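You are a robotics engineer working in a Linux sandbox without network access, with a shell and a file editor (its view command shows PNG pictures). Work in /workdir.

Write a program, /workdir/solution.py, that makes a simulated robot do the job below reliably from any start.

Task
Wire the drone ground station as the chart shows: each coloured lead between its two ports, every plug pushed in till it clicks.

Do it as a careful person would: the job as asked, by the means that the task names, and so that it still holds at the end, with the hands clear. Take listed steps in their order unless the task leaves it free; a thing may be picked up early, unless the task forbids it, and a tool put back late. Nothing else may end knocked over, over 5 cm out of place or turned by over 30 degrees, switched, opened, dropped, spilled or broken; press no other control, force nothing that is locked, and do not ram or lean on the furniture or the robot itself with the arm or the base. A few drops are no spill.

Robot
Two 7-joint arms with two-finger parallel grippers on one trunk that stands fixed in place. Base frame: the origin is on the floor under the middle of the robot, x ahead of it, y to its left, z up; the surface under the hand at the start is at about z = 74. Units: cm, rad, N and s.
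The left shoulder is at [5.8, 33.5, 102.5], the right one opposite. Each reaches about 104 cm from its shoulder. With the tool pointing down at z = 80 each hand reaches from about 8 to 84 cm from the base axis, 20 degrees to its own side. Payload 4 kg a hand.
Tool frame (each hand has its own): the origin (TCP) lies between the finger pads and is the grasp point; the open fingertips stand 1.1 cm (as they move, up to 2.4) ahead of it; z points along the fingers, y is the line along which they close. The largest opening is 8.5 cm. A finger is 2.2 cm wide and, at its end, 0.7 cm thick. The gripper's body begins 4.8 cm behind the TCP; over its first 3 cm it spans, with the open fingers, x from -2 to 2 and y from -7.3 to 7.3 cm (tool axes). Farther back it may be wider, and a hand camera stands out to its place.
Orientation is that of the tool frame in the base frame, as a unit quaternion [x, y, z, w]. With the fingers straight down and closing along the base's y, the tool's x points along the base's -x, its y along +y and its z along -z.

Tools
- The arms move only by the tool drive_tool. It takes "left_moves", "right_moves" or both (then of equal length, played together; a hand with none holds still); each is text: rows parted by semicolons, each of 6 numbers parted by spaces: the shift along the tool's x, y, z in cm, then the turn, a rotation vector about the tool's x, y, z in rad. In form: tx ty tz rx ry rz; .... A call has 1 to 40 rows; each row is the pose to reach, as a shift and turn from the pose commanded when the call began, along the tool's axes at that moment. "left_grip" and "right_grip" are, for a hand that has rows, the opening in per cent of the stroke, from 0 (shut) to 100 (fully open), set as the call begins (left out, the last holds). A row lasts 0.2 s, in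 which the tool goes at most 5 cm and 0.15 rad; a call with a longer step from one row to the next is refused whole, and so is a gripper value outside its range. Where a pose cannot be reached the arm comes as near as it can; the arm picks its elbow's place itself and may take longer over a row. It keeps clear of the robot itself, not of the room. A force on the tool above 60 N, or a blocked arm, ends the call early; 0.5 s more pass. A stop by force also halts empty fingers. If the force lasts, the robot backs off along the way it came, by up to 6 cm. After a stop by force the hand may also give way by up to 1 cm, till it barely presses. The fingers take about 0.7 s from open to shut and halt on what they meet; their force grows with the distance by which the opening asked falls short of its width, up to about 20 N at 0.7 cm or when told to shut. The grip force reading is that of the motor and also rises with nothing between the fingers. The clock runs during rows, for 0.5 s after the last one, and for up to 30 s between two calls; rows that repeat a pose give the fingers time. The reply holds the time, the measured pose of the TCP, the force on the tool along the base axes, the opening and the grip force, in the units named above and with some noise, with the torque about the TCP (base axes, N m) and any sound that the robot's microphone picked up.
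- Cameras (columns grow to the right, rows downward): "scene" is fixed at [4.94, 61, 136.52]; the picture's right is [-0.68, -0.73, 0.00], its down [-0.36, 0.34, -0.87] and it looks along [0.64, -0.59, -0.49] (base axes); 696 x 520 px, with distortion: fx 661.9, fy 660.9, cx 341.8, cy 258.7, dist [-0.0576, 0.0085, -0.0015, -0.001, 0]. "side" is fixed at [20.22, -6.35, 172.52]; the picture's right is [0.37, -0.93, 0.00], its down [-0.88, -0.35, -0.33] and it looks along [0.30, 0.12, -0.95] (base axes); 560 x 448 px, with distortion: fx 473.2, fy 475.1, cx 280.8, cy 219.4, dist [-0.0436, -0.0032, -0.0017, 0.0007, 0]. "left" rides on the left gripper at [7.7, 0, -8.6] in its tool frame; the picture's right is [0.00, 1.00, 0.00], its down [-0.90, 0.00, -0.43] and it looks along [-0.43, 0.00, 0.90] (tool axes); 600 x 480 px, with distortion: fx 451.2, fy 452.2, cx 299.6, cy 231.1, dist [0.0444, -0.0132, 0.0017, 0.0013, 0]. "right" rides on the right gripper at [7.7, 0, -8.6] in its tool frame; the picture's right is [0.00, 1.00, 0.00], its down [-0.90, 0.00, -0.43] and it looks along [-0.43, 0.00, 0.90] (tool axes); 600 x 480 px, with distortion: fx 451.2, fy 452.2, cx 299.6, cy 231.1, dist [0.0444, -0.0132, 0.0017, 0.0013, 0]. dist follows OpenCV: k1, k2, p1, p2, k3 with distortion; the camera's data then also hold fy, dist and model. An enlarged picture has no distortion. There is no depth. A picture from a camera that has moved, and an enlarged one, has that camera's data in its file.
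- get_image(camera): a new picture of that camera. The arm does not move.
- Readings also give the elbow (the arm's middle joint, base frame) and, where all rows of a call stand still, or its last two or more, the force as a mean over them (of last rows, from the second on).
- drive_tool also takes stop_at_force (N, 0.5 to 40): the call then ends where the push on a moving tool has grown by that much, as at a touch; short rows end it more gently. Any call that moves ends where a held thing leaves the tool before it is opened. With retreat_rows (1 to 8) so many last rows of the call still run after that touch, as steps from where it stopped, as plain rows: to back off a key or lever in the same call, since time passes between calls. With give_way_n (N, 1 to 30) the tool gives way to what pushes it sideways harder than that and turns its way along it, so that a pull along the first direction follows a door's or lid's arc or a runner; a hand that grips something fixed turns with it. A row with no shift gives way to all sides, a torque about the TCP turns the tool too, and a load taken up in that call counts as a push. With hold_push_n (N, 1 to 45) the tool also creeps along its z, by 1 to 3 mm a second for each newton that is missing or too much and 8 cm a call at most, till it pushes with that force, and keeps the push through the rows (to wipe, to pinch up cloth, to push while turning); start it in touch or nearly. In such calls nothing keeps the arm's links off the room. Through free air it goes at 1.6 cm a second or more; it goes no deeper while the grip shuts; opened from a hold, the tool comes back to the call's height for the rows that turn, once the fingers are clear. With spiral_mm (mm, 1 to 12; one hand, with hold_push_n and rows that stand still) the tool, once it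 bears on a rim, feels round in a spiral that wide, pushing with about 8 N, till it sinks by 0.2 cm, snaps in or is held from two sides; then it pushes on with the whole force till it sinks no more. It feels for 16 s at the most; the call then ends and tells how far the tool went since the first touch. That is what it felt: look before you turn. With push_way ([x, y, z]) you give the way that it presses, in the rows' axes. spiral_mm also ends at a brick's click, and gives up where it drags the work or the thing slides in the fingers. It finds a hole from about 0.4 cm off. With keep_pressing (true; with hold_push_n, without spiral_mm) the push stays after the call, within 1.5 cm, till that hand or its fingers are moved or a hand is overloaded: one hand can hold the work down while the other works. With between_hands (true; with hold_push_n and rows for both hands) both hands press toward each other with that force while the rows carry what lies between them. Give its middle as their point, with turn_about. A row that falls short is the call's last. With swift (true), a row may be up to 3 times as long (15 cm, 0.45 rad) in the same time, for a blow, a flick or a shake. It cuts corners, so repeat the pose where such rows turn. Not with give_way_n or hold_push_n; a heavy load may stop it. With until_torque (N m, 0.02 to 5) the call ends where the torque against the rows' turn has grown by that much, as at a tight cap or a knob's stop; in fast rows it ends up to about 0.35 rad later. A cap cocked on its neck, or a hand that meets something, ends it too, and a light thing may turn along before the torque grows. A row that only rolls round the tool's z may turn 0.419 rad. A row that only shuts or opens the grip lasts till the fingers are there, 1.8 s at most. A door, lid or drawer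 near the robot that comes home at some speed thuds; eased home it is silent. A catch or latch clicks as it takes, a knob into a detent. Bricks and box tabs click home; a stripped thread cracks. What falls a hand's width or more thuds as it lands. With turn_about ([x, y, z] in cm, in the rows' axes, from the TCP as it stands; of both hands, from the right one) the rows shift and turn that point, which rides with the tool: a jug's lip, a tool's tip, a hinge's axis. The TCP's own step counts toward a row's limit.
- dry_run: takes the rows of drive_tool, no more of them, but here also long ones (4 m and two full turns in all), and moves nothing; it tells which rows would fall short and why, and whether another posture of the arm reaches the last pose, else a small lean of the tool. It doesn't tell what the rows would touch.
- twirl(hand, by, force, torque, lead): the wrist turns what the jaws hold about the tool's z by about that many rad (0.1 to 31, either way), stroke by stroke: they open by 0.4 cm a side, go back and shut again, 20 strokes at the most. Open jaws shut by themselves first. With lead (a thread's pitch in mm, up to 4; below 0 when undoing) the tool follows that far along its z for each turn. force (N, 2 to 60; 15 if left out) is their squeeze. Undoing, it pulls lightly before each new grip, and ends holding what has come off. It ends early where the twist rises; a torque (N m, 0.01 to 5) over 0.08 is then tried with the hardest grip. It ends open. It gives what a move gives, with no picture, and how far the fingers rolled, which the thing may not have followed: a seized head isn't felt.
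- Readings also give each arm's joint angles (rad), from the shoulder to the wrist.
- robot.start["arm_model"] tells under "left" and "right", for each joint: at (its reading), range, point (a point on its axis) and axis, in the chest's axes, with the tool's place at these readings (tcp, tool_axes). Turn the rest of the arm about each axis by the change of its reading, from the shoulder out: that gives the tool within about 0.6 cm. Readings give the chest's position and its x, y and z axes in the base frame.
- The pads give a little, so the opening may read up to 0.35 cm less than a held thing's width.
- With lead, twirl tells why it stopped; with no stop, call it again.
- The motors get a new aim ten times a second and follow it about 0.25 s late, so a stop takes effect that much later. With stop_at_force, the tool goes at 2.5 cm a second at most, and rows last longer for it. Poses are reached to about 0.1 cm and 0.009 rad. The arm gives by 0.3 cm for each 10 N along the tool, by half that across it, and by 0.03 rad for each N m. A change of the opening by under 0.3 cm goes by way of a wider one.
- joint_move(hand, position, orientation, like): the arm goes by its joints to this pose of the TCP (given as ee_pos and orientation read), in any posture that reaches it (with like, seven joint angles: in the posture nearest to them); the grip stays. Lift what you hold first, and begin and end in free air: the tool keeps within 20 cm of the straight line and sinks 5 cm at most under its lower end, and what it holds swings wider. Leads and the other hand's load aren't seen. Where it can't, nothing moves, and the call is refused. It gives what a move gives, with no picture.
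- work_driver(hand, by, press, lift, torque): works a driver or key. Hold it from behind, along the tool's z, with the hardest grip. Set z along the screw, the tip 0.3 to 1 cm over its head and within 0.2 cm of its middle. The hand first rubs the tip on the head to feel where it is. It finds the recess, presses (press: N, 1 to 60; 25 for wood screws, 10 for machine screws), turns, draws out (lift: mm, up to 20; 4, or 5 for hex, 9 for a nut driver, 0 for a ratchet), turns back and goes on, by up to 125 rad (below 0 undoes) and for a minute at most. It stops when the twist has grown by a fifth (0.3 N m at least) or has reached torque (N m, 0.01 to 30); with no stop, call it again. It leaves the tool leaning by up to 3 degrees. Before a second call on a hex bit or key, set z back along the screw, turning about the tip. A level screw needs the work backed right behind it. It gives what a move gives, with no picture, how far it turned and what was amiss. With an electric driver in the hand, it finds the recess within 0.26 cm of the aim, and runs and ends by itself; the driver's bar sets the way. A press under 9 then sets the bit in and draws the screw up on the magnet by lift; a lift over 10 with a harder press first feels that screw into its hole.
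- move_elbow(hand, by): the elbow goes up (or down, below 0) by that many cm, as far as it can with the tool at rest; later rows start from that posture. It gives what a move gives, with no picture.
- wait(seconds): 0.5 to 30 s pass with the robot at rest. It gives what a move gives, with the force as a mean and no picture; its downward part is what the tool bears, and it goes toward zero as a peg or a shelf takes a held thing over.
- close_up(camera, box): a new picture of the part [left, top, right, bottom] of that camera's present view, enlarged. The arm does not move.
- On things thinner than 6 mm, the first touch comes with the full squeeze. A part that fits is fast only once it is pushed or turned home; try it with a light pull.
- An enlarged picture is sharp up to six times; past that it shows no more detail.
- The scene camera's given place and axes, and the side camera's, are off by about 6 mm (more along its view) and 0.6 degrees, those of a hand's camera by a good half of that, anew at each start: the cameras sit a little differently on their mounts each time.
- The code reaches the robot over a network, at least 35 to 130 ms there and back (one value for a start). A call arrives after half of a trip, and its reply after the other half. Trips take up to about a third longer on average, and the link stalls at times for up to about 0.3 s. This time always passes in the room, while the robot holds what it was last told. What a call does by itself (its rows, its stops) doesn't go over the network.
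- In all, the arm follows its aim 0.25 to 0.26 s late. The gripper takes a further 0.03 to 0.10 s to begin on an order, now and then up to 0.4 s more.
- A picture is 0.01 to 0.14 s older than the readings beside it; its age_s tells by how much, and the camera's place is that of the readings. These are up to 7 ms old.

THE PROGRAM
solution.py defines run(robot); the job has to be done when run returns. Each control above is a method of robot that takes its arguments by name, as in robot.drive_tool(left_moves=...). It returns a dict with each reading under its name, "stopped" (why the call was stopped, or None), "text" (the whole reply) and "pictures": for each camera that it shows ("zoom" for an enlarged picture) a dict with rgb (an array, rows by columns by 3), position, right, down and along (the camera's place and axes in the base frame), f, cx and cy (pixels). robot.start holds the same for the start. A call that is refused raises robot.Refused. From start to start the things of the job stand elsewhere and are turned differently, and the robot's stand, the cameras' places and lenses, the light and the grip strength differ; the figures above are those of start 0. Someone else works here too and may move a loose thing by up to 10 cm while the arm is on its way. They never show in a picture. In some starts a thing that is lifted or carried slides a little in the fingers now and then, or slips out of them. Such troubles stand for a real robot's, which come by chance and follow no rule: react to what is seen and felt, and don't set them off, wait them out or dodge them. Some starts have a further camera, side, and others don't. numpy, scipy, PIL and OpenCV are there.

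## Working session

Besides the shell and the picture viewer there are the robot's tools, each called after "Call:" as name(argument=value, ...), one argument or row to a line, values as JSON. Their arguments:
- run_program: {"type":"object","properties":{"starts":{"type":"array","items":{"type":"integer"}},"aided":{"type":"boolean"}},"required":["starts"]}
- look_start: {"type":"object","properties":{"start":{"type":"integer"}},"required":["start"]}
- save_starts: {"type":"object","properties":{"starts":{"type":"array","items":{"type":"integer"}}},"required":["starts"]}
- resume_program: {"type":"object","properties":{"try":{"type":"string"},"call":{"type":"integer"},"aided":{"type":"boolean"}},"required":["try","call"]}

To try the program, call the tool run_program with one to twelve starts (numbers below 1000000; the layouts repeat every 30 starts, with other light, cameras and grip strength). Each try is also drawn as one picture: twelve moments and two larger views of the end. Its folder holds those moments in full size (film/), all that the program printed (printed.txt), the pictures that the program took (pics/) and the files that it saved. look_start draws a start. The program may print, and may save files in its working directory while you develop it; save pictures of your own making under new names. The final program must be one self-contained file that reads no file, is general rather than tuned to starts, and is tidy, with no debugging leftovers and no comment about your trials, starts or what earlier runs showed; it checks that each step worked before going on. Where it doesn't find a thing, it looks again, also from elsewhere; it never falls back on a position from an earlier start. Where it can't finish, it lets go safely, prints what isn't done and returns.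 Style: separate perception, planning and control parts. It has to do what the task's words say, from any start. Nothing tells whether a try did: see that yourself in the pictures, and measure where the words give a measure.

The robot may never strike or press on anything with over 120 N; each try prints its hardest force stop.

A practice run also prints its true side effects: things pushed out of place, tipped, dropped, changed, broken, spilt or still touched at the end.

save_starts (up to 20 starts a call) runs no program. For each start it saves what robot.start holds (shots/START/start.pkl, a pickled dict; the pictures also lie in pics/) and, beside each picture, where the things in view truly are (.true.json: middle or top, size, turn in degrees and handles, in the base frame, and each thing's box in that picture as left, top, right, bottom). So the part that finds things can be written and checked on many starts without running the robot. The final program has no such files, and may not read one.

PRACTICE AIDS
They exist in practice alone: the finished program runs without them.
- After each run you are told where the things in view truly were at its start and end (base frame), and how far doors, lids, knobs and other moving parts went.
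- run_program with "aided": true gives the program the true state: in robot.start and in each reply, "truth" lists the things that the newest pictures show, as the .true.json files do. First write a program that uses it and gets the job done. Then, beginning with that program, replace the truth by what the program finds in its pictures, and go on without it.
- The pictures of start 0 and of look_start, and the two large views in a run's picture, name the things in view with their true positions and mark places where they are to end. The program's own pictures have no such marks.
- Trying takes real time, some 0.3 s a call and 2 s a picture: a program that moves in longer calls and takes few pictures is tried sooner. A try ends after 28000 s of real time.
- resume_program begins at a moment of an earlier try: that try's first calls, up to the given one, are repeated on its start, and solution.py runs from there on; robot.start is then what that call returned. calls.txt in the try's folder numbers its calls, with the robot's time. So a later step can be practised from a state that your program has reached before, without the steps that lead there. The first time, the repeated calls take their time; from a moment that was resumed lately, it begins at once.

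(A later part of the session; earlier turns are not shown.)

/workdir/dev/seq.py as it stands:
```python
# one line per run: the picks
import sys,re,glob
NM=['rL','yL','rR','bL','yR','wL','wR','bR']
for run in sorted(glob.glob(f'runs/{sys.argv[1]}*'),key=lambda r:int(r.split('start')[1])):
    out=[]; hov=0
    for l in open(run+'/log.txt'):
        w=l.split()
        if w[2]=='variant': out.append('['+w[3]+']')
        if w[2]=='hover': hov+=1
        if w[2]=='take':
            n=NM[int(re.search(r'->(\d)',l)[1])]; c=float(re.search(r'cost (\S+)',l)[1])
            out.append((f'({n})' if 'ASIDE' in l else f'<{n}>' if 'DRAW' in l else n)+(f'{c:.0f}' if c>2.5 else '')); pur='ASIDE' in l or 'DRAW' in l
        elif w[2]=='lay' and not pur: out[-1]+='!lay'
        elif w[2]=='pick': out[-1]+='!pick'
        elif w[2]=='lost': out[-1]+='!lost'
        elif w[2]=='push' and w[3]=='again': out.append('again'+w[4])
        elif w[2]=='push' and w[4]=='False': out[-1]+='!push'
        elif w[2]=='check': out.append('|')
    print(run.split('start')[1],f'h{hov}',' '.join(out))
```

```bash
cd /workdir; cat src/d_plan.py
```

```text
# ---------------------------------------------------------------- planning

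HAND_BLOCKS = [([-2.0, -7.0, -10.0], [2.0, 7.0, -4.8]), ([-5.6, -2.5, -12.3], [-3.5, 2.5, -8.6]),
               ([3.5, -2.0, -12.0], [9.7, 2.0, -8.6]), ([-4.5, -4.5, -22.0], [4.5, 4.5, -10.0]),
               ([0.0, -4.5, -17.5], [7.6, 4.5, -14.0])]
SHOULDER, UPPER_ARM, FOREARM, WRIST_BEHIND = np.array([5.8, 33.5, 102.5]), 42.1, 31.4, 31.0
JOINT_LIMITS = np.array([3.05, 2.2, 3.05, 2.53, 3.05, 2.04, 3.05])
SWIVELS = np.arange(0.3, 1.4, 0.15)
SIDES = {"left": 1.0, "right": -1.0}
# What stands round the leads, in the station's axes: the boxes, the aerials, the chart and the battery stand.
OBSTACLES = [([0, y - width / 2, 0], [depth, y + width / 2, height]) for _, _, y, width, height, depth in BOXES]
OBSTACLES += [([4, 15, 0], [7, 25.5, 13]), ([12, -40, 0], [30, 40, 32]),
              ([-17.5, -46, 0], [0, -34.5, 2.5]), ([-15.5, -44, 0], [-2.5, -36.2, 7.8])]
HOVER, CARRY_HEIGHT, CABLE_WIDTH, NARROWEST = 9.0, 8.5, 0.55, 9.0
# Ways to take a plug, each with what it costs: the hand's lean, the fingers' place along the body, their spare opening.
LEANS = {0.2: 0.0, 0.45: 0.3, 0.35: 0.4, 0.0: 0.7}
SHIFTS = {-0.15: 0.0, -0.55: 0.3, 0.15: 0.4, -0.9: 0.8}
SPARES = {1.2: 0.0, 0.7: 0.5, 0.4: 1.0}


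@lru_cache
def hand_points(opening):
    """Points all over the hand's surface, in the tool frame."""
    points = []
    for low, high in finger_blocks(opening) + HAND_BLOCKS:
        lines = [np.linspace(a, b, 2 + int((b - a) / 1.0)) for a, b in zip(low, high)]
        block = np.array(np.meshgrid(*lines)).reshape(3, -1).T
        points.append(block[np.any((block == low) | (block == high), axis=1)])
    return np.concatenate(points)


def clearance(station, pose, opening, plugs):
    """The least distance from the hand to the obstacles and to these (colour, pose) plugs."""
    points = pose.place + hand_points(opening) @ pose.axes.T

    def distance(local, low, high):
        beyond = np.maximum(low - local, local - high)
        return np.where(beyond.max(axis=1) > 0, np.linalg.norm(np.maximum(beyond, 0), axis=1), beyond.max(axis=1)).min()

    own = station.to_own(points)
    gaps = [distance(own, np.array(low), np.array(high)) for low, high in OBSTACLES]
    for colour, other in plugs:
        if np.linalg.norm(other.place - pose.place) < 12:
            half = LEADS[colour].half
            gaps.append(distance((points - other.place) @ other.axes, -half - [0.8, 0, 0], half + [0.5, 0, 0]))
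    return min(gaps)


def wrist_offset(side, pose):
    return pose.place - WRIST_BEHIND * pose.axes[:, 2] - SHOULDER * [1, SIDES[side], 1]


def looking_at(side, spot, yaw, lean, distance):
    """Tool pose at which the hand's camera has `spot` in the middle of its picture, or the nearest one in reach."""
    axes = tool_axes(yaw, lean)
    pose = Pose(spot - axes @ (CAMERA.place + distance * CAMERA.axes[:, 2]), axes)
    offset = wrist_offset(side, pose)
    level = np.linalg.norm(offset[:2])
    allowed = np.clip(level, np.sqrt(max(29 ** 2 - offset[2] ** 2, 0)), np.sqrt(max(69 ** 2 - offset[2] ** 2, 400)))
    return pose.shifted(offset * [1, 1, 0] * (allowed / level - 1))


def postures(side, pose):
    """Joint angles that reach a pose, one row for each swivel of the elbow from upright to outward.

    The right arm is the mirror image of the left one, with the same readings.
    """
    mirror = np.array([1, SIDES[side], 1])
    reach = wrist_offset(side, pose) * mirror
    span = np.clip(np.linalg.norm(reach), 12, UPPER_ARM + FOREARM - 0.01)
    toward = reach / np.linalg.norm(reach)
    outward = np.cross(UP, toward) / np.hypot(*toward[:2])
    bulge = np.outer(np.cos(SWIVELS), np.cross(toward, outward)) + np.outer(np.sin(SWIVELS), outward)
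    spread = np.arccos((UPPER_ARM ** 2 + span ** 2 - FOREARM ** 2) / (2 * UPPER_ARM * span))
    bend = np.arccos((span ** 2 - UPPER_ARM ** 2 - FOREARM ** 2) / (2 * UPPER_ARM * FOREARM))
    upper, hinge = np.cos(spread) * toward + np.sin(spread) * bulge, np.cross(bulge, toward)
    shoulder = Rotation.from_matrix(np.stack([np.cross(hinge, upper), hinge, upper], -1))
    hand = Rotation.from_matrix(mirror[:, None] * pose.axes * mirror * [-1, -1, 1])
    wrist = (shoulder * Rotation.from_euler("Y", bend)).inv() * hand
    return np.c_[shoulder.as_euler("ZYZ") * [-1, 1, 1], np.full(len(SWIVELS), bend), wrist.as_euler("ZYZ")]


def strain(side, pose):
    """What it costs an arm to work at a pose: much where a joint comes near its end."""
    angles = postures(side, pose)
    angles[:, 6] += 2 * np.pi * (angles[:, 6] < -1.0)
    play = (JOINT_LIMITS - np.abs(angles)).min(axis=1).max()
    return 1.5 * ramp(play, 0.35, 0.05) + ramp(np.linalg.norm(wrist_offset(side, pose)), 66, 73) + 100 * (play < 0.03)


def pinching(pose, half, lean, shift):
    """Tool pose that has a thing of these half sizes between the pads, the fingertips just above its underside."""
    axes = tool_axes(np.arctan2(pose.axes[1, 0], pose.axes[0, 0]), lean)
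    tip = pose.place + shift * pose.axes[:, 0] + (0.12 + 1.1 * np.sin(lean) - half[2]) * UP
    return Pose(tip - fingertip(2 * half[1]) * axes[:, 2], axes)


def backed_off(pose, distance):
    return pose.shifted(-distance * pose.axes[:, 2])


def carrying_way(station, colour, start, goal):
    """Tool poses that take a held plug from `start` to `goal`.

    The farther it goes, the higher it is lifted, so that its cable passes over the plugs on the table.
    """
    here, there = station.to_own(start.place), station.to_own(goal.place)
    height = np.clip(0.7 * abs(there[1] - here[1]), CARRY_HEIGHT, max(0.35 * LEADS[colour].length, CARRY_HEIGHT))
    back = -8.0 - 0.7 * (height - CARRY_HEIGHT)
    return [Pose(station.to_base([min(own[0], back), own[1], max(own[2], height)]), pose.axes)
            for own, pose in ((here, start), (there, goal))] + [goal]


def clutter(sight, colour, pose, half, lean, shift, spare):
    """How much of other things a picture shows where the fingers have to go, and over what they are to take."""
    own = 1 - sight.view.cover([pose.place + box_corners(-half - 0.15, half + 0.15) @ pose.axes.T])
    others = np.max([ink for other, ink in sight.ink.items() if other != colour], axis=0) * (1 - sight.fingers)
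    things = np.maximum(others, sight.ink[colour]) * (own & ~(sight.fingers | sight.boxes))

    def share(image, across, half_width, height):
        middle = np.array([shift - (height + half[2]) * np.tan(lean), across, height])
        patch = grid(middle, *np.eye(3)[:2], 1.2, half_width, 0.1)
        return sample(image, sight.view.project(pose.place + patch @ pose.axes.T)).mean()

    lane = (spare / 2 + 0.9) / 2
    beside = sum(share(things, side * (half[1] + lane), lane, height) for side in (-1, 1) for height in (-0.4, 0.6))
    return 2.5 * beside + 20 * max(share(others, 0, max(half[1] - 0.3, 0.1), half[2]) - 0.03, 0)


def clutter_cost(plug, pose, half, lean, shift, spare):
    amount = np.max([clutter(sight, plug.colour, pose, half, lean, shift, spare) for sight in plug.sights])
    return amount + 4 * ramp(amount, 0.6, 1.4)


class Layout:
    """The leads as they lie now: which port each loose plug is for, and in which order to take them."""

    def __init__(self, station, wiring, seated, plugs):
        self.station, self.seated, self.plugs = station, seated, plugs
        self.spans = {colour: [PORTS[port][2] for port, wired in enumerate(wiring) if wired == colour][::-1]
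                      for colour in LEADS}
        self.tight = [colour for colour, (right, left) in self.spans.items() if left - right < 15]
        self.short = min(LEADS, key=lambda colour: LEADS[colour].length)
        self.places = [station.to_own(plug.pose.place)[:2] for plug in plugs]
        self.ports = [self.port_for(index, wiring) for index in range(len(plugs))]
        self.goals = [PORTS[port][2] for port in self.ports]

    def partners(self, index):
        """The other loose plug of the same lead, as a list of one or none."""
        return [other for other, plug in enumerate(self.plugs) if plug.colour == self.plugs[index].colour and other != index]

    def port_for(self, index, wiring):
        """Of a lead's two loose plugs, the left one takes the left port."""
        free = [port for port, colour in enumerate(wiring) if colour == self.plugs[index].colour and port not in self.seated]
        along = self.places[index][1]
        for other in self.partners(index):
            return free[0] if along > self.places[other][1] else free[-1]
        return min(free, key=lambda port: abs(PORTS[port][2] - along))

    def in_loop(self, colour, places):
        """How surely these places lie inside the loop that a lead makes between its ports, or under it."""
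        right, left = self.spans[colour]
        depth = 3 + (LEADS[colour].length - (left - right)) / 2
        x, y = np.moveaxis(np.asarray(places)[..., :2], -1, 0)
        return ramp(np.minimum(y - right, left - y), -4, -1.5) * ramp(x + depth, -4, -2)

    def blocks(self, index, colour):
        """Whether a plug lies where this lead will hang in a tight loop, or hangs already."""
        return (colour in self.tight and self.plugs[index].colour not in (colour, self.short)
                and self.in_loop(colour, self.places[index]) > 0.4)

    def spread(self, first, other):
        """How far apart a lead's ends are while only `first` is in its port; below zero they have crossed."""
        return np.sign(self.goals[first] - self.goals[other]) * (self.goals[first] - self.places[other][1])

    def ends(self, colour):
        """A lead's loose plugs: first the one with farther to go, unless that narrows the lead till it curls."""
        ends = [index for index, plug in enumerate(self.plugs) if plug.colour == colour]
        ends.sort(key=lambda index: -abs(self.goals[index] - self.places[index][1]))
        curls = len(ends) == 2 and self.spread(*ends) < min(NARROWEST, self.spread(*ends[::-1]))
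        return ends[::-1] if curls else ends

    def agenda(self):
        """What is still to do, as (plug's index, purpose) steps.

        The shortest lead lies innermost and goes first, and each longer one is laid over those before it.
        Where a lead will hang in a tight loop, the plugs of the long leads are taken out of its way beforehand.
        """
        steps = []
        for colour in sorted(LEADS, key=lambda colour: LEADS[colour].length):
            ends = self.ends(colour)
            steps += sorted(((index, "plug in" if abs(self.goals[index] - place[1]) < 7 else "set aside")
                             for index, place in enumerate(self.places)
                             if ends and self.blocks(index, colour) and self.plugs[index].colour not in self.tight),
                            key=lambda step: step[1])
            steps += [(index, "plug in") for index in ends]
        return steps

    def bodies(self, but=None):
        """All plugs, in their ports or loose, as (colour, pose)."""
        return ([(colour, seated_pose(self.station, port)) for port, colour in self.seated.items()]
                + [(plug.colour, plug.pose) for plug in self.plugs if plug is not but])

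    def body_grasps(self, index, purposes):
        """The ways to take a plug by its body; `purposes` gives what each purpose costs."""
        plug, port = self.plugs[index], self.ports[index]
        half, strains = LEADS[plug.colour].half, {}
        for lean, shift, spare in product(LEANS, SHIFTS, SPARES):
            pose, opening = pinching(plug.pose, half, lean, shift), 2 * half[1] + spare
            room = min(clearance(self.station, backed_off(pose, back), opening, self.bodies(plug)) for back in (0, 3))
            if room < 0.1:
                continue
            seating = seated_pose(self.station, port).carry(plug.pose.inverse().carry(pose))
            fit = clearance(self.station, seating, 2 * half[1], [])
            cost = LEANS[lean] + SHIFTS[shift] + SPARES[spare] + ramp(room, 0.5, 0.1)
            cost += clutter_cost(plug, plug.pose, half, lean, shift, spare)
            for side in SIDES:
                if (side, lean) not in strains:
                    strains[side, lean] = strain(side, pose), strain(side, seating)
                taking, plugging = strains[side, lean]
                plugging += ramp(fit, 0.5, 0.2) + 100 * (fit < 0.2)
                for purpose, extra in purposes.items():
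                    total = cost + extra + taking + plugging * (purpose == "plug in")
                    yield Grasp(total, plug, port, side, purpose, (lean, shift), pose, opening)

    def cable_grasps(self, index, extra):
        """The ways to pinch a plug's cable, so as to draw the plug out from where it can't be taken."""
        plug, half = self.plugs[index], np.array([1.5, CABLE_WIDTH / 2, CABLE_WIDTH / 2])
        for step in range(0, len(plug.cable) - 1, 2):
            near = plug.cable[max(step - 1, 0):step + 2]
            if near[:, 4].mean() < 0.4 or plug.cable[:step + 1, 4].mean() < 0.3:
                continue
            place = np.r_[plug.cable[step, :2], self.station.table_z + half[2]]
            for turn, lean in product((0, np.pi), (0.0, 0.2, 0.45)):
                site = Pose(place, turned(near[:, 3].mean() + turn))
                pose, opening = pinching(site, half, lean, 0.0), CABLE_WIDTH + 1.4
                room = min(clearance(self.station, backed_off(pose, back), opening, self.bodies()) for back in (0, 3))
                if room > 0.1:
                    cost = extra + 0.08 * step + lean + ramp(room, 0.5, 0.1) + clutter_cost(plug, site, half, lean, 0.0, 1.4)
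                    for side in SIDES:
                        yield Grasp(cost + strain(side, pose), plug, self.ports[index], side, "draw out", (lean, step), pose, opening)

    def purposes(self, index, agenda):
        """What it costs to plug in, set aside or draw out a plug now: the more, the later that is due."""
        due = {}
        for rank, (other, purpose) in enumerate(agenda):
            if other == index:
                due.setdefault(purpose, 4.5 * (rank > 0) + 0.5 * rank)
        soonest = min(due.values())
        costs = {"plug in": due["plug in"], "set aside": min(due.get("set aside", np.inf), soonest + 3), "draw out": soonest + 3.3}
        for colour in self.tight:
            if self.blocks(index, colour) and not self.ends(colour):
                for lifting in ("plug in", "set aside"):
                    costs[lifting] += 8.0 if colour == self.short else 1.0
        return {purpose: cost + 3 * ramp(self.plugs[index].score, 0.8, 0.45) for purpose, cost in costs.items()}

    def grasps(self):
        """All ways to go on, each with its cost."""
        agenda, found = self.agenda(), []
        for index in range(len(self.plugs)):
            costs = self.purposes(index, agenda)
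            found += self.cable_grasps(index, costs.pop("draw out"))
            found += self.body_grasps(index, costs)
        return [grasp for grasp in found if grasp.cost < 100]

    def resting_wish(self, index, spots):
        """For a plug that is to wait on the table: what each spot costs for the steps to come, and its best heading."""
        colour, now, goal = self.plugs[index].colour, self.places[index], self.goals[index]
        costs, wish, yaw = np.zeros(len(spots)), (now + [-11, goal]) / 2, 0.0
        for port, (_, _, along) in enumerate(PORTS):
            weight = 5 if port in self.seated else 0 if port == self.ports[index] else 1
            costs += weight * ramp(np.abs(spots[:, 1] - along), 4.5, 2.5) * ramp(spots[:, 0], -14, -9)
        if colour == self.short:
            outward = np.sign(2 * goal - sum(self.spans[colour]))
            wish, yaw = np.array([-11.5, goal + 5 * outward]), 0.6 * outward
        else:
            costs += 6 * self.in_loop(self.short, spots + [2, 0, 0])
            if self.ends(self.short):
                costs += 6 * self.in_loop(self.short, spots + [2, -6, 0])
                wish[0] = -19 if self.in_loop(self.short, now) > 0.4 else wish[0]
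            for other in set(self.tight) - {self.short, colour}:
                costs += 6 * self.in_loop(other, spots) + 2 * self.in_loop(other, spots - [0, 1, 0])
                wish = np.array([max(now[0], -10), now[1] + 4]) if self.in_loop(other, now) > 0.4 else wish
        return costs + 0.15 * np.linalg.norm(spots[:, :2] - wish, axis=1), yaw

    def resting_poses(self, grasp, sight):
        """Poses in which to leave the plug on the table, clear of other things; the best first."""
        plug, station = grasp.plug, self.station
        spots = grid(np.array([-14.0, 0, LEADS[plug.colour].half[2]]), *np.eye(3)[:2], 8, 28, 1.0).reshape(-1, 3)
        patch = grid(np.array([-0.3, 0, 0]), *np.eye(3)[:2], 2.5, 2.75, 0.25).reshape(-1, 3)
        pixels = sight.view.project(station.to_base(spots[:, None] + patch))
        things = np.max([ink for other, ink in sight.ink.items() if other != plug.colour], axis=0)
        shown = sight.view.shows(pixels) & (sample(sight.fingers | sight.off_table, pixels) == 0)
        costs, yaw = self.resting_wish(self.plugs.index(plug), spots)
        costs += 25 * np.where(shown, sample(things, pixels), 0.03).mean(axis=1)
        axes = turned(station.yaw + yaw)
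        if grasp.purpose == "draw out":
            axes, shifts = plug.pose.axes, station.to_base(spots) - plug.pose.place
            pull = grasp.pose.place - plug.pose.place
            lengths = np.linalg.norm(shifts, axis=1) + 1e-6
            along = shifts[:, :2] @ pull[:2] / (lengths * np.linalg.norm(pull[:2]))
            costs += 8 * ramp(along, 0.6, -0.2) + 8 * ramp(lengths, 5, 3) + 4 * ramp(lengths, 11, 16)
            held = station.to_own(station.to_base(spots) + pull)
            costs += 30 * (ramp(held[:, 1], 24, 28) + ramp(spots[:, 1], 20, 26) + ramp(held[:, 0], -26, -30))
        return [Pose(station.to_base(spots[index]), axes) for index in np.argsort(costs)]


@dataclass
class Grasp:
    """One way to take a lead: by a plug, to "plug in" or "set aside", or by its cable, to "draw out" that plug."""
    cost: float
    plug: Plug
    port: int
    side: str
    purpose: str
    style: tuple
    pose: Pose
    opening: float

    @property
    def holding(self):
        """The plug's pose in the tool frame when the grasp goes as planned."""
        return self.pose.inverse().carry(self.plug.pose)


    def noted(self):
        """A copy to remember, without the pictures."""
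        return replace(self, plug=replace(self.plug, sights=()))

    def repeats(self, past):
        """What it costs to try again something like a past grasp."""
        if past.plug.colour != self.plug.colour:
            return 0.0
        unmoved = np.linalg.norm(past.plug.pose.place - self.plug.pose.place) < 1.5
        cost = unmoved * (0.7 + 1.0 * (past.purpose == self.purpose) + 1.5 * (past.style == self.style))
        return cost + 1.0 * (past.port == self.port and past.purpose == self.purpose != "plug in")
```

```bash
cd /workdir; cat src/e_control.py src/f_job.py
```

```text
# ---------------------------------------------------------------- control: one arm

PARKED, PARKED_YAW = np.array([40.0, 54.0, 106.0]), 0.9
FAST = {"step": 4.9, "turn_step": 0.14}


class Arm:
    """Moves one hand through poses given in the base frame, and keeps its latest readings."""

    def __init__(self, robot, side):
        self.robot, self.side = robot, side
        self.sign = SIDES[side]
        self.mount = np.zeros(6)
        self.heard_pop = False
        self.read(robot.start)
        self.aim = self.pose

    def read(self, reply):
        self.pose = Pose(np.array(reply[f"{self.side}_ee_pos"], float),
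                         Rotation.from_quat(reply[f"{self.side}_orientation"]).as_matrix())
        self.force = np.array(reply[f"{self.side}_force"], float)
        self.joints = np.array(reply[f"{self.side}_joint angles"], float)
        self.width = reply[f"{self.side}_width"]
        return self.listen(reply)

    def listen(self, reply):
        self.sounds = " ".join(line for line in reply.get("text", "").splitlines() if line.startswith("heard"))
        self.heard_pop |= "pop" in self.sounds
        return reply

    def rows_through(self, poses, step, turn_step):
        rows, last = [], self.aim
        for pose in poses:
            distance, angle = last.apart(pose)
            count = int(max(1, np.ceil(distance / step), np.ceil(angle / turn_step)))
            rows += [last.toward(pose, (k + 1) / count) for k in range(count)]
            last = pose
        return rows

    def as_text(self, rows):
        back = self.aim.inverse()
        steps = [back.carry(row) for row in rows]
        return "; ".join(" ".join(f"{value:.4f}" for value in np.r_[step.place, rotvec(step.axes)]) for step in steps)

    def move(self, *poses, step=3.5, turn_step=0.1, rest=1, opening=None, **options):
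        """Goes through the poses in straight lines; returns the last reply."""
        rows = self.rows_through(poses, step, turn_step)
        rows += rows[-1:] * rest
        if opening is not None:
            options[f"{self.side}_grip"] = float(np.clip(100 * opening / STROKE, 0, 100))
        for first in range(0, len(rows), 40):
            part = rows[first:first + 40]
            reply = self.read(self.robot.drive_tool(**{f"{self.side}_moves": self.as_text(part)}, **options))
            distance, angle = self.pose.apart(part[-1])
            astray = reply["stopped"] or "hold_push_n" in options or distance > 1.0 or angle > 0.06
            self.aim = self.pose if astray else part[-1]
            if reply["stopped"]:
                break
        return reply

    def reaches(self, *poses):
        """Whether the arm could go through these poses from where it is."""
        try:
            reply = self.listen(self.robot.dry_run(**{f"{self.side}_moves": self.as_text(poses)}))
        except self.robot.Refused:
            return False
        return "fall short" not in reply["text"]

    def is_at(self, pose):
        distance, angle = self.pose.apart(pose)
        return distance < 0.7 and angle < 0.05

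    def is_wound_up(self):
        """Whether the elbow has swung inward or the wrist the long way round, where the arm has little play."""
        return self.joints[1] < 0 or self.joints[2] > 0.2 or self.joints[6] < -1.0

    def park(self):
        """Takes the hand up and out to its own side, out of the other arm's way, and unwinds the arm there."""
        parked = Pose(PARKED * [1, self.sign, 1], tool_axes(self.sign * PARKED_YAW, 0))
        if not self.is_at(parked):
            self.move(self.aim.shifted(max(PARKED[2] - 2 - self.aim.place[2], 0) * UP), parked, **FAST)
        if (self.is_wound_up() or not self.is_at(parked)) and self.pose.place[2] > ROUGH_TABLE_Z + 18:
            with suppress(self.robot.Refused):
                self.read(self.robot.joint_move(hand=self.side, position=parked.place.tolist(),
                                                orientation=Rotation.from_matrix(parked.axes).as_quat().tolist(),
                                                like=postures(self.side, parked)[len(SWIVELS) // 2].tolist()))
            self.aim = self.pose

    def look(self):
        return View(self.listen(self.robot.get_image(camera=self.side))["pictures"][self.side], self.mount)


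# ---------------------------------------------------------------- control: the job

class CannotFinish(Exception):
    pass


class Job:
    def __init__(self, robot):
        self.arms = {side: Arm(robot, side) for side in SIDES}
        self.arm = self.arms["left"]
        self.station = self.wiring = self.overview = self.layout = None
        self.seated, self.clicked = {}, set()
        self.tried = []
        self.attempts = [0] * len(PORTS)

    def use(self, side):
        """Makes this the working arm; the other one waits out of the way."""
        if side != self.arm.side:
            self.arm.park()
            self.arm = self.arms[side]

    def view_of(self, spot, yaw, lean, distance):
        """Points the working arm's camera, its fingers open, at a spot given in the station's axes."""
        station, arm = self.station, self.arm
        pose = looking_at(arm.side, station.to_base(spot), station.yaw + yaw, lean, distance)
        arm.move(pose, opening=STROKE, rest=2, **FAST)
        if arm.pose.apart(pose)[0] > 4 or arm.is_wound_up():
            arm.park()
            arm.move(*self.high_way(arm, pose), rest=2, **FAST)
        return arm.look()

    def sight(self, view=None):
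        return Sight(view or self.arm.look(), self.station, self.arm.width)

    def sight_of(self, spot, lean, distance):
        """A look at a spot in the station's axes, with the other arm if the working one can't get there."""
        target = self.station.to_base(spot)

        def offside(side):
            pose = looking_at(side, target, self.station.yaw, lean, distance).carry(CAMERA)
            miss = np.linalg.norm(pose.place + distance * pose.axes[:, 2] - target)
            return miss + 4 * (side != self.arm.side) + max(-SIDES[side] * target[1] - 15, 0)

        self.use(min(SIDES, key=offside))
        return self.sight(self.view_of(spot, 0, lean, distance))

    # ------------------------------------------------------------ getting ready

    def locate_station(self):
        for arm in self.arms.values():
            arm.park()
        for place, lean in (([38, 4, 112], 0.0), ([44, 12, 110], 0.3), ([40, -8, 110], 0.2), ([30, 15, 112], 0.0)):
            self.arm.move(Pose(np.array(place, float), tool_axes(0, lean)), opening=STROKE, rest=2, **FAST)
            self.station = find_station(self.arm.look())
            if self.station is not None:
                return
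        raise CannotFinish("the boxes of the ground station were not found")

    def measure_ports(self):
        """Looks at the ports with both hands from several sides, which also tells how the cameras sit."""
        sightings = []
        for farther in (0, 4, -3):
            for side in (self.arm.side, "left" if self.arm.side == "right" else "right"):
                self.use(side)
                for along, yaw, lean, distance in ((15, 0.45, 0.45, 25), (14, 0, 0, 28), (2, 0, 0.5, 24), (2, -0.5, 0.15, 27)):
                    view = self.view_of([0, self.arm.sign * along - 1, PORT_HEIGHT], self.arm.sign * yaw, lean, distance + farther)
                    found = [(port, find_port(view, self.station, port, 1.6)) for port in range(len(PORTS))]
                    sightings += [(side, view.picture, port, pixel) for port, pixel in found if pixel is not None]
            counts = [sum(sighting[0] == side for sighting in sightings) for side in SIDES]
            if min(counts) >= 6:
                station, mounts, miss = fit_station(sightings, self.station)
                log("calibration", counts, round(miss, 2), station.origin.round(2), sorted(s[2] for s in sightings))
                if miss < 0.6 and len({sighting[2] for sighting in sightings}) == len(PORTS):
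                    self.station = station
                    for side, arm in self.arms.items():
                        arm.mount = mounts[side]
                    return
        raise CannotFinish("the ports could not be measured")

    def read_wiring(self):
        for along, lean, distance in ((0, 0.6, 48), (8, 0.7, 48), (-8, 0.7, 48), (0, 0.45, 40), (10, 0.8, 40), (-6, 0.85, 55)):
            view = self.view_of(np.add(CHART_MIDDLE, [0, along, 6]), 0, lean, distance)
            self.wiring = read_chart(view, self.station)
            if self.wiring is not None:
                return
        raise CannotFinish("the chart could not be read")

    # ------------------------------------------------------------ choosing

    def survey(self):
        """The loose plugs; where some are missing it looks again, from elsewhere and from nearer."""
        wanted = {colour: 2 - list(self.seated.values()).count(colour) for colour in LEADS}
        plugs = {colour: [] for colour in LEADS}
        for number, (x, y, distance) in enumerate(((-9, 0, 47), (-9, 15, 34), (-9, -17, 34), (-19, 0, 44))):
            sight = self.sight_of([x, y - 1, 0], -0.15, distance)
            self.overview = self.overview if number else sight
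            for colour, known in plugs.items():
                if sum(plug.score > 0.65 for plug in known) < wanted[colour]:
                    ranked = sorted(known + find_loose_plugs(sight, colour, self.seated), key=lambda plug: -plug.score)
                    known[:] = [plug for k, plug in enumerate(ranked)
                                if all(plug.pose.apart(other.pose)[0] > 1.5 for other in ranked[:k])][:wanted[colour]]
            if all(sum(plug.score > 0.65 for plug in plugs[colour]) == wanted[colour] for colour in LEADS):
                break
        return [plug for known in plugs.values() for plug in known]

    def best_grasp(self, plugs):
        """The cheapest grasp that an arm can carry through, or None."""
        self.layout = Layout(self.station, self.wiring, self.seated, plugs)
        grasps, beyond = self.layout.grasps(), set()
        for grasp in grasps:
            grasp.cost += 0.4 * (grasp.side != self.arm.side) + sum(grasp.repeats(past) for past in self.tried)
        for grasp in sorted(grasps, key=lambda grasp: grasp.cost):
            key = (id(grasp.plug), grasp.side, grasp.purpose, tuple(grasp.pose.axes[:, 2].round(1)))
            if key in beyond:
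                continue
            if grasp.side != self.arm.side:
                self.arm.park()
            arm = self.arms[grasp.side]
            path = self.high_way(arm, backed_off(grasp.pose, HOVER)) + [grasp.pose]
            if grasp.purpose == "plug in":
                path += [self.before_port(grasp.port, grasp.holding, gap, above) for gap, above in ((8, 2), (-1, 0))]
            if arm.reaches(*path):
                return grasp
            beyond.add(key)
        return None

    def look_closer(self, grasp):
        """The plug of this grasp as it shows from near by, or None if it isn't there."""
        if grasp.purpose == "draw out":
            spot = self.station.to_own((grasp.plug.pose.place + grasp.pose.place) / 2)
            return find_plug_again(self.sight_of(spot, -0.2, 28), grasp.plug, self.seated)
        self.use(grasp.side)
        hover = backed_off(grasp.pose, HOVER)
        self.arm.move(*self.high_way(self.arm, hover), opening=grasp.opening, rest=2, **FAST)
        return find_plug_again(self.sight(), grasp.plug, self.seated) if self.arm.is_at(hover) else None

    def choose(self, plugs):
        """The next grasp, confirmed by a close look at its plug; None if there is none."""
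        checked = set()
        while (grasp := self.best_grasp(plugs)) is not None:
            index = plugs.index(grasp.plug)
            look = (index, grasp.side, grasp.purpose == "draw out")
            if look in checked:
                return grasp
            checked.add(look)
            log("hover", describe(self, grasp))
            plug = self.look_closer(grasp)
            if plug is None:
                self.tried.append(grasp.noted())
                return None
            plugs = plugs[:index] + [plug] + plugs[index + 1:]
        return None

    def high_way(self, arm, pose):
        """A way there that stays above the boxes till it is over the goal."""
        distance, angle = arm.aim.apart(pose)
        if distance < 5 and angle < 0.5:
            return [pose]
        safe = self.station.table_z + 19
        return [point.shifted(max(safe - point.place[2], 0) * UP) for point in (arm.aim, pose)] + [pose]

    def before_port(self, port, held, gap, above):
        """Tool pose that has the held plug in line with its port, `gap` out from its seat."""
        return seated_pose(self.station, port, gap).shifted(above * UP).carry(held.inverse())

    # ------------------------------------------------------------ handling

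    def holds(self, colour):
        return -0.4 < self.arm.width - 2 * LEADS[colour].half[1] < 0.2

    def let_go(self, opening):
        self.arm.move(self.arm.aim, opening=opening, rest=1)
        self.arm.move(backed_off(self.arm.aim, 4), backed_off(self.arm.aim, 8).shifted(6 * UP), step=3.0, rest=0)

    def pinch(self, grasp):
        """Closes the fingers on the plug or its cable; if that fails, the hand ends empty and clear."""
        self.use(grasp.side)
        arm = self.arm
        arm.move(*self.high_way(arm, backed_off(grasp.pose, HOVER)), opening=grasp.opening, rest=0, **FAST)
        arm.move(backed_off(grasp.pose, 3.2), step=2.5, rest=1)
        sag = (arm.aim.place - arm.pose.place) * [1, 1, 0]
        arm.move(grasp.pose.shifted(sag), step=0.5, stop_at_force=5)
        short = arm.pose.place[2] - grasp.pose.place[2]
        if short < 0.7:
            arm.move(arm.aim, opening=0, rest=2)
            if 0.12 < arm.width < 0.9 if grasp.purpose == "draw out" else self.holds(grasp.plug.colour):
                log("picked", round(short, 2), arm.width)
                return True
        log("pick failed", round(short, 2), arm.width, arm.force)
        self.let_go(grasp.opening)
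        return False

    def carry_to(self, colour, goal):
        self.arm.move(*carrying_way(self.station, colour, self.arm.aim, goal), step=2.5, turn_step=0.1, rest=1)

    def present(self, grasp, held):
        """Shows the held plug to the camera before its port. Returns how it sits now, and how clearly that showed."""
        colour, lean = grasp.plug.colour, grasp.style[0]
        gap = 1.5 + 5.3 / np.tan(0.83 - lean) if colour in ("black", "red") else 6.5
        self.carry_to(colour, self.before_port(grasp.port, held, gap, 1.0))
        for farther in (3, 0):
            if not self.holds(colour):
                break
            seen = find_held_plug(self.sight(), colour, held)
            log("held", round(seen.score, 2), held.inverse().carry(seen.pose).place.round(2), rotvec(held.inverse().carry(seen.pose).axes).round(2), self.arm.force)
            if seen.score > 0.4:
                return seen.pose, True
            self.arm.move(self.arm.aim.shifted(-farther * self.station.inward), step=2.0)
        return held, False

    def can_plug_in(self, grasp, held):
        """Whether the plug, as it now sits in the fingers, can be brought to its port."""
        distance, angle = grasp.holding.apart(held)
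        seating = self.before_port(grasp.port, held, 0, 0)
        snug = distance < 0.8 and angle < 0.35 or self.attempts[grasp.port] > 2
        room = clearance(self.station, seating, 2 * LEADS[grasp.plug.colour].half[1], [])
        return self.holds(grasp.plug.colour) and snug and room > 0.0 and self.arm.reaches(seating)

    def push_home(self, force):
        """Feels for the port with the held plug and pushes it in; True if it clicks."""
        arm = self.arm
        way = (arm.aim.axes.T @ self.station.inward).round(4).tolist()
        arm.move(arm.aim, rest=2, hold_push_n=force, spiral_mm=5, push_way=way)
        return "snap" in arm.sounds and "pop" not in arm.sounds

    def plug_in(self, grasp, held, force):
        """Lines the held plug up and pushes it into its port; draws it back if it doesn't click."""
        arm, inward = self.arm, self.station.inward
        ready = self.before_port(grasp.port, held, LEADS[grasp.plug.colour].pin + 0.6, 0)
        arm.move(ready.shifted(-1.5 * inward), ready, step=1.6, rest=1)
        arm.move(arm.aim.shifted(ready.place - arm.pose.place), rest=0)
        if not self.holds(grasp.plug.colour):
            return False
        clicked = self.push_home(force)
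        log("push", force, clicked, round((self.before_port(grasp.port, held, 0, 0).place - arm.pose.place) @ inward, 2), arm.force)
        if not clicked:
            arm.move(ready.shifted(-1.0 * inward), step=0.8, rest=0)
        return clicked

    def resting_goal(self, grasp):
        """Tool pose at which to leave the plug on the table."""
        arm, bodies = self.arm, self.layout.bodies(grasp.plug)
        lifted = (grasp.plug.pose.place[2] - self.station.table_z - LEADS[grasp.plug.colour].half[2]) * UP
        holding = grasp.holding if grasp.purpose != "draw out" else grasp.pose.inverse().carry(grasp.plug.pose.shifted(-lifted))
        goals = (pose.carry(holding.inverse()) for pose in self.layout.resting_poses(grasp, self.overview))
        goals = (goal for goal in goals
                 if strain(arm.side, goal) < max(1.2, strain(arm.side, grasp.pose))
                 and clearance(self.station, goal, grasp.opening + 0.6, bodies) > 0.5)
        goal = next((goal for goal in islice(goals, 20) if arm.reaches(backed_off(goal, 4), goal)), grasp.pose)
        log("lay down", self.station.to_own(goal.carry(holding).place).round(1))
        return goal

    def lay_down(self, grasp):
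        """Puts the held plug back on the table, where it can be taken well."""
        goal = self.resting_goal(grasp)
        self.carry_to(grasp.plug.colour, backed_off(goal, 3.5))
        self.arm.move(goal, step=0.5, stop_at_force=4)
        self.let_go(grasp.opening + 0.6)

    def draw_out(self, grasp):
        """Slides a plug along the table by its cable, and stops if it catches on something."""
        arm, goal = self.arm, self.resting_goal(grasp)
        arm.move(arm.aim.shifted(0.7 * UP), rest=0)
        reply = arm.move(goal.shifted(0.7 * UP), step=0.5, stop_at_force=5)
        log("drawn", reply["stopped"], arm.force, arm.width)
        self.let_go(grasp.opening + 0.6)

    def handle(self, grasp):
        """Carries out one grasp: takes a plug to its port, or as far as it safely can."""
        arm, colour = self.arms[grasp.side], grasp.plug.colour
        self.tried.append(grasp.noted())
        if not self.pinch(grasp):
            return
        if grasp.purpose == "draw out":
            self.draw_out(grasp)
            return
        held = Pose(arm.pose.inverse().carry(grasp.plug.pose).place * [1, 0, 1], grasp.holding.axes)
        arm.move(backed_off(arm.aim, 2.5), step=2.0, rest=0)
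        self.attempts[grasp.port] += grasp.purpose == "plug in"
        for force in (22, 28) if grasp.purpose == "plug in" else ():
            held, clear = self.present(grasp, held)
            if not self.can_plug_in(grasp, held):
                break
            if self.plug_in(grasp, held, force):
                self.seated[grasp.port] = colour
                self.clicked.add(grasp.port)
                print(f"{colour} plug clicked into {PORTS[grasp.port][0]}")
                self.let_go(grasp.opening)
                return
            if not clear:
                break
        if self.holds(colour):
            self.lay_down(grasp)
        else:
            log("lost")
            self.let_go(grasp.opening)

    def push_again(self, port, gap):
        """Takes a plug that has come loose in its port and pushes it home again."""
        colour = self.seated[port]
        self.use("left" if self.station.ports[port][1] > 0 else "right")
        arm, half = self.arm, LEADS[colour].half
        poses = (pinching(seated_pose(self.station, port, gap), half, lean, -0.15) for lean in (0.2, 0.45))
        pose = max(poses, key=lambda pose: min(clearance(self.station, pose, 2 * half[1] + 1.2, []), 1.0))
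        arm.move(*self.high_way(arm, backed_off(pose, HOVER)), opening=2 * half[1] + 1.2, **FAST)
        arm.move(pose, step=0.5, stop_at_force=5)
        arm.move(arm.aim, opening=0, rest=2)
        log("push again", port, gap, arm.width, self.holds(colour) and self.push_home(24))
        self.let_go(2 * half[1] + 1.2)

    def check_ports(self):
        """Looks at the ports whose plugs have clicked; pushes in those that stand out and forgets those that are gone."""
        for arm in self.arms.values():
            arm.heard_pop = False
        gaps = {}
        views = [(13.5, 0.0, 31), (-13.5, 0.0, 31)] + [(box[2], lean, 26) for lean in (-0.2, 0.15) for box in BOXES]
        for along, lean, distance in views:
            doubtful = [port for port in self.clicked if 0.45 < gaps.get(port, 1.0) < np.inf]
            if any(abs(PORTS[port][2] - along) < (12 if distance > 30 else 4) for port in doubtful):
                sight = self.sight_of([-1.5, along, PORT_HEIGHT], lean, distance)
                found = {port: gap_at_port(sight, self.wiring[port], port)
                         for port in doubtful if abs(PORTS[port][2] - along) < 12}
                gaps.update({port: gap for port, gap in found.items() if gap is not None})
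        log("check", {p: round(float(g), 2) for p, g in gaps.items()}, DBG); DBG.clear()
        self.seated = {port: self.wiring[port] for port in self.clicked
                       if gaps.get(port, 0 if port in self.seated else np.inf) < np.inf}
        for port in self.seated:
            if gaps.get(port, 0) > 0.45:
                self.push_again(port, gaps[port])

    def wire_up(self):
        self.locate_station()
        self.measure_ports()
        self.read_wiring()
        dump(self)
        idle = 0
        for _ in range(24):
            plugs = self.survey()
            log("survey", " | ".join(describe_plug(self, plug) for plug in plugs))
            grasp = self.choose(plugs)
            idle = idle + 1 if grasp is None else 0
            if grasp is not None:
                log("take", describe(self, grasp))
                self.handle(grasp)
            if len(self.seated) == len(PORTS) or idle == 2 or any(arm.heard_pop for arm in self.arms.values()):
                self.check_ports()
            if len(self.seated) == len(PORTS):
                return
            if idle > 3:
                raise CannotFinish("no way was found to take the remaining plugs")
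        raise CannotFinish("too many attempts failed")


def run(robot):
    robot = dev_robot(robot)
    job = Job(robot)
    try:
        job.wire_up()
        print("All eight plugs are in.")
    except (CannotFinish, robot.Refused) as trouble:
        missing = [name for port, (name, _, _) in enumerate(PORTS) if port not in job.seated]
        print(f"Not done: {trouble}. Still without a plug: {', '.join(missing)}.")
    job.arm.park()
```

```bash
cd /workdir; cat dev/rec.py dev/hooks.py; cat dev/surv.py; cat dev/ord.py; cat dev/t9.py; cat dev/lib.py; ls runs | tail -30
```

```text
import pickle as _pk, time as _t, os as _os
class Rec:
    """dev only: logs calls, keeps replies with pictures"""
    def __init__(s,robot):
        s._r=robot; s.start=robot.start; s.Refused=robot.Refused; s.n=0; s.t0=_t.time(); s.log=[]; s.f=open('trace.txt','w'); s.tag=''; s.last=robot.start
    def __getattr__(s,name):
        fn=getattr(s._r,name)
        def call(**kw):
            s.n+=1
            try: r=fn(**kw)
            except s.Refused as e:
                print(s.n,name,'REFUSED',e,file=s.f,flush=True); raise
            side='left' if any(k.startswith('left') for k in kw) or kw.get('camera')=='left' or kw.get('hand')=='left' else 'right'
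            extra=[l[:170] for l in r['text'].split('\n') if not l.startswith(('left_','right_','chest','clock','left joints','right joints','taken'))]
            opt={k:(np.round(v,2).tolist() if not isinstance(v,str) else v) for k,v in kw.items() if not k.endswith('_moves')}
            if side+'_ee_pos' in r:
                print(s.n,f"[{_t.time()-s.t0:.0f}]",r['clock'],name[:5],side[0],opt,r[side+'_ee_pos'],'F',r[side+'_force'],'w',r[side+'_width'],'j',np.round(r[side+'_joint angles'],1).tolist(),extra,file=s.f,flush=True)
                s.last=r
            else: print(s.n,name,side[0],extra,file=s.f,flush=True)
            if r.get('pictures'):
                q={k:v for k,v in r.items() if k not in('pictures','text')}
                q['pictures']={c:{**{k:v for k,v in p.items() if k!='rgb'},'png':cv2.imencode('.png',p['rgb'][...,::-1])[1].tobytes()} for c,p in r['pictures'].items()}
                import inspect
                q['n']=s.n; q['by']=[f.function for f in inspect.stack()[1:5]]
                with open('log.pkl','ab') as f: _pk.dump(q,f)
            return r
        return call


DBG=[]; _R=[]
def dev_robot(robot):
    _R.append(Rec(robot)); return _R[0]
def log(*a):
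    r=_R[0]
    with open('log.txt','a') as f: print(f"#{r.n} t={r.last.get('clock',0):.0f}",*a,file=f)
    import resource
    with open('mem.txt','w') as f: print(resource.getrusage(resource.RUSAGE_SELF).ru_maxrss//1024,file=f)
def dump(job):
    st=job.station
    _pk.dump((st.origin,st.yaw,st.ports,{s:a.mount for s,a in job.arms.items()}),open('calib.pkl','wb'))
def describe_plug(job,p):
    o=job.station.to_own(p.pose.place)
    return f"{p.colour[0]} {o[0]:.1f},{o[1]:.1f},{np.degrees(p.heading):.0f} s{p.score:.2f}"+(f" z{o[2]:.1f}" if o[2]>0.8 else "")
def describe(job,g):
    return f"{describe_plug(job,g.plug)} ->{g.port} {g.side} {g.style} {g.purpose.replace('plug in','').upper()} cost {g.cost:.2f} cl {[round(float(clutter(s,g.plug.colour,g.plug.pose,LEADS[g.plug.colour].half,*((g.style) if g.purpose!='draw out' else (0.2,-0.15)),1.2)),1) for s in g.plug.sights]}"
# montage of the first survey view of each round: surv.py cols scale run[:from-to] ...
exec(open('dev/lib.py').read())
ims=[];lab=[]
for a in sys.argv[3:]:
    run,_,rng=a.partition(':'); st,L=load_run(run); lo,hi=map(int,rng.split('-')) if rng else (0,9999); last=None; prev=-9
    for n,q in L.items():
        if 'survey' in q['by'] and 'view' in q:
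            first=n-prev>2; prev=n
            if not first or not lo<=n<=hi: continue
            im=sample(q['view'].rgb[...,::-1].copy(),q['view'].project(grid(st.to_base([-13,0,0.7]),-st.left,-st.inward,32,17,0.125)))
            if last is not None and np.mean(np.abs(im.astype(int)-last).max(axis=2)>60)<0.004: continue
            last=im.astype(int); ims.append(im); lab.append(f'{run[-2:]}:{n}')
montage(ims,int(sys.argv[1]),'dev/m.png',float(sys.argv[2]),lab); print(len(ims))
exec(open('dev/lib.py').read())
W=['red','yellow','red','black','yellow','white','white','black']; NM=['rL','yL','rR','bL','yR','wL','wR','bR']
for k in range(30):
    T={}; bat=[]
    for f in glob.glob(f'shots/{k}/pics/*.true.json'):
        J=json.load(open(f)); J=J if isinstance(J,list) else J.get('things',J)
        for t in J:
            c=t.get('centre',t.get('middle',[0]*3))
            if t['name'].endswith('plug'): T[(t['name'],tuple(np.round(c,1)))]=t
            if t['name']=='battery cell': bat.append(c)
    if len(T)<8 or not bat: print(k,'incomplete',len(T)); continue
    bat=np.array(bat); st=Station(np.array([bat[:,0].min()+14.1,bat[:,1].max()+37.5,74]),0.0)
    pl=[Plug(n.split()[0],Pose(np.array(c),np.eye(3)),1) for n,c in sorted(T,key=lambda t:-t[1][1])]; seated={}; out=[]
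    L=Layout(st,W,seated,pl)
    print(k,st.origin[:2].round(),' '.join(NM[L.ports[i]] if pu=='plug in' else '('+NM[L.ports[i]]+')' for i,pu in L.agenda()))
# offline planning on logged survey pictures: t9.py run:n,n
exec(open('dev/lib.py').read())
DBG=[]
W=['red','yellow','red','black','yellow','white','white','black']
for a in sys.argv[1:]:
    run,ns=a.split(':'); st,L=load_run(run)
    for n in map(int,ns.split(',')):
        q=L[n]; s=Sight(q['view'],st,q['w']); T=truth_plugs(q)
        seated={k:c for c,p in T for k in range(8) if np.linalg.norm(seated_pose(st,k).place-p.place)<0.6}
        pl=[p for c in LEADS for p in find_loose_plugs(s,c,seated)[:2-list(seated.values()).count(c)]]
        t=time.time(); lay=Layout(st,W,seated,pl); G=sorted(lay.grasps(),key=lambda g:g.cost); print(run,n,'t',round(time.time()-t,1),len(G))
        seen=set()
        for g in G:
            k=(id(g.plug),g.purpose)
            if k in seen: continue
            seen.add(k)
            if len(seen)>4: break
            print('   ',g.plug.colour,st.to_own(g.plug.pose.place)[:2].round(1),g.port,g.side,g.purpose,g.style,round(g.cost,2),'rest',st.to_own(lay.resting_poses(g,s)[0].place)[:2].round() if g.purpose!='plug in' else '')
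import sys,time,pickle,json,os,glob,re
sys.path.insert(0,'/workdir/dev')
from logs import read_log
from mont import montage
for _f in sorted(glob.glob('/workdir/src/[a-e]*.py')): exec(compile(open(_f).read(),_f,'exec'))
def load_run(run):
    """list of records with .sight etc."""
    run=sorted(glob.glob(f"/workdir/runs/{run}*"))[0]
    o,y,p,m=pickle.load(open(run+'/calib.pkl','rb')); st=Station(o,y,p)
    W={}; w={'l':8.5,'r':8.5}
    for l in open(run+'/trace.txt'):
        g=re.match(r'(\d+) \[\d+\] \S+ \w+ (\w) .* w (\S+) j',l)
        if g: w[g[2]]=float(g[3])
        W[int(l.split()[0])]=dict(w)
    L=read_log(run)
    for q in L:
        side=q['cam'] if q['cam']!='zoom' else min(('left','right'),key=lambda s:np.linalg.norm([x for x in L if x['cam']==s and x['n']<q['n']][-1]['pic']['position']-q['pic']['position']))
        q['side']=side
        if side in m: q['view']=View(q['pic'],m[side]); q['w']=W[q['n']][side[0]]
    return st,{q['n']:q for q in L}
def truth_plugs(q):
    out=[]
    for t in q.get('truth',[]):
        if t['name'].endswith(' plug'):
            c=t['name'].split()[0]; A=turned(np.radians(t['yaw']+90),np.radians(90-t['tilt']))
            out.append((c,Pose(np.array(t['centre'])-A[:,0]*(0.25 if c=='yellow' else 0),A)))
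    return out
def inkpic(s):
    im=np.full(s.view.rgb.shape,(150,110,70),np.float32)
    for k,c in (('black',(0,0,0)),('white',(255,255,255)),('red',(0,0,255)),('yellow',(0,255,255))):
        m=s.ink[k][...,None]; im=im*(1-m)+m*np.array(c)
    im=im.astype(np.uint8)
    for m,c in ((s.fingers,(0,255,0)),(s.boxes,(255,0,255))): cv2.drawContours(im,cv2.findContours(m,cv2.RETR_LIST,cv2.CHAIN_APPROX_NONE)[0],-1,c,1)
    return im
015_start23
015_start27
015_start28
015_start29
015_start5
015_start6
016_start13
016_start14
016_start17
016_start18
016_start22
016_start23
016_start24
016_start27
016_start28
016_start3
016_start5
016_start9
017_start13
017_start14
017_start17
017_start18
017_start2
017_start22
017_start23
017_start24
017_start28
017_start29
017_start3
017_start5
```

```bash
cd /workdir; python3 dev/seq.py 017; python3 dev/ord.py
```

```text
2 h11 (yR) wR wL yL (bL) rL <rR>3 rR yR bL bR |
3 h22 (yR) wR wL!lay wL yL (bL) (bL)4 <bL>5 (bL)3 <bL>6 (bL)4 yR6 bR7 (bL)6 <bL>8 <rL>5 rR5 <rL>5 bL5 <rL>7!pick <rL>10 rL7 |
5 h12 (yR) wR wL yL (bL)3 rL <rR>3 rR yR bL bR |
13 h12 wR (yL) wL (bL) rL rR5 yR yL bL <bR>4 bR |
14 h11 (yR) wR wL yL (bL) rL <rR>4 rR yR bL bR |
17 h15 (yR) wR wL yL (bL) rR yR5 bL5 bR5 <rL>11 <rL>5 rL |
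18 h10 (yR) wR wL yL (bL) rL rR yR bL bR |
22 h10 bR (yR) wR wL yL (bL) rL rR yR bL |
23 h13 (yR) wR wL <yL>4 (bL) (rL)5 rL <rR>4 rR yL yR bL bR |
24 h12 wR!lay wL wR (bL) rL <rR>4 rR yR5 bL6 <bR>9 bR5 |
28 h10 (yR) wR wL yL (bL) rL rR yR bL bR |
29 h10 (yR) wR wL yL (bL) rL rR yR bL bR |
0 [64.  3.] (yR) wR wL yL (bL) rL rR yR yL bL bR
1 [64. -2.] (yR) wR wL yL (bL) rL rR yR yL bL bR
2 [59.  8.] (yR) wR wL yL (bL) rL rR yR yL bL bR
3 [49. 13.] (yR) wR wL yL (bL) rL rR yR yL bL bR
4 [64. 13.] bR (yR) wR wL yL (bL) rL rR yR yL bL bR
5 [59.  8.] (yR) wR wL yL (bL) rL rR yR yL bL bR
6 [64.  8.] (yR) wR wL yL (bL) rL rR yR yL bL bR
7 [54. -7.] wR wL yL (bL) rL rR yR yL bL bR
8 [54. 13.] (yR) wR wL yL (bL) rL rR yR yL bL bR
9 incomplete 0
10 [69. -2.] (yR) wR wL yL (bL) rL rR yR yL bL bR
11 [59. -2.] bR (yR) wR wL yL (bL) rL rR yR yL bL bR
12 [59.  8.] (yR) wR wL yL (bL) rL rR yR yL bL bR
13 [59.  3.] wR wL (bL) rL rR yL yR bL bR
14 [64.  8.] (yR) wR wL yL (bL) rL rR yR yL bL bR
15 [64.  3.] wR wL yL (bL) rL rR yR yL bL bR
16 [54.  8.] (yR) wR wL yL (bL) rL rR yR yL bL bR
17 [69.  3.] (yR) wR wL yL (bL) rL rR yR yL bL bR
18 incomplete 0
19 [59.  8.] (yR) wR wL yL (bL) rL rR yR yL bL bR
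20 [54.  8.] (yR) wR wL yL (bL) rL rR yR yL bL bR
21 incomplete 0
22 [59.  8.] bR (yR) wR wL yL (bL) rL rR yR yL bL bR
23 [59. 13.] (yR) wR wL yL (bL) rL rR yR yL bL bR
24 [59.  3.] wR wL (bL) rL rR yR yL bL bR
25 [54. -2.] (yR) wR wL yL (bL) rL rR yR yL bL bR
26 [64. -2.] bR (yR) wR wL yL (bL) rL rR yR yL bL bR
27 [54. -7.] (yR) wR wL yL (bL) rL rR yR yL bL bR
28 [64.  8.] (yR) wR wL yL (bL) rL rR yR yL bL bR
29 [64. -2.] (yR) wR wL yL (bL) rL rR yR yL bL bR
```

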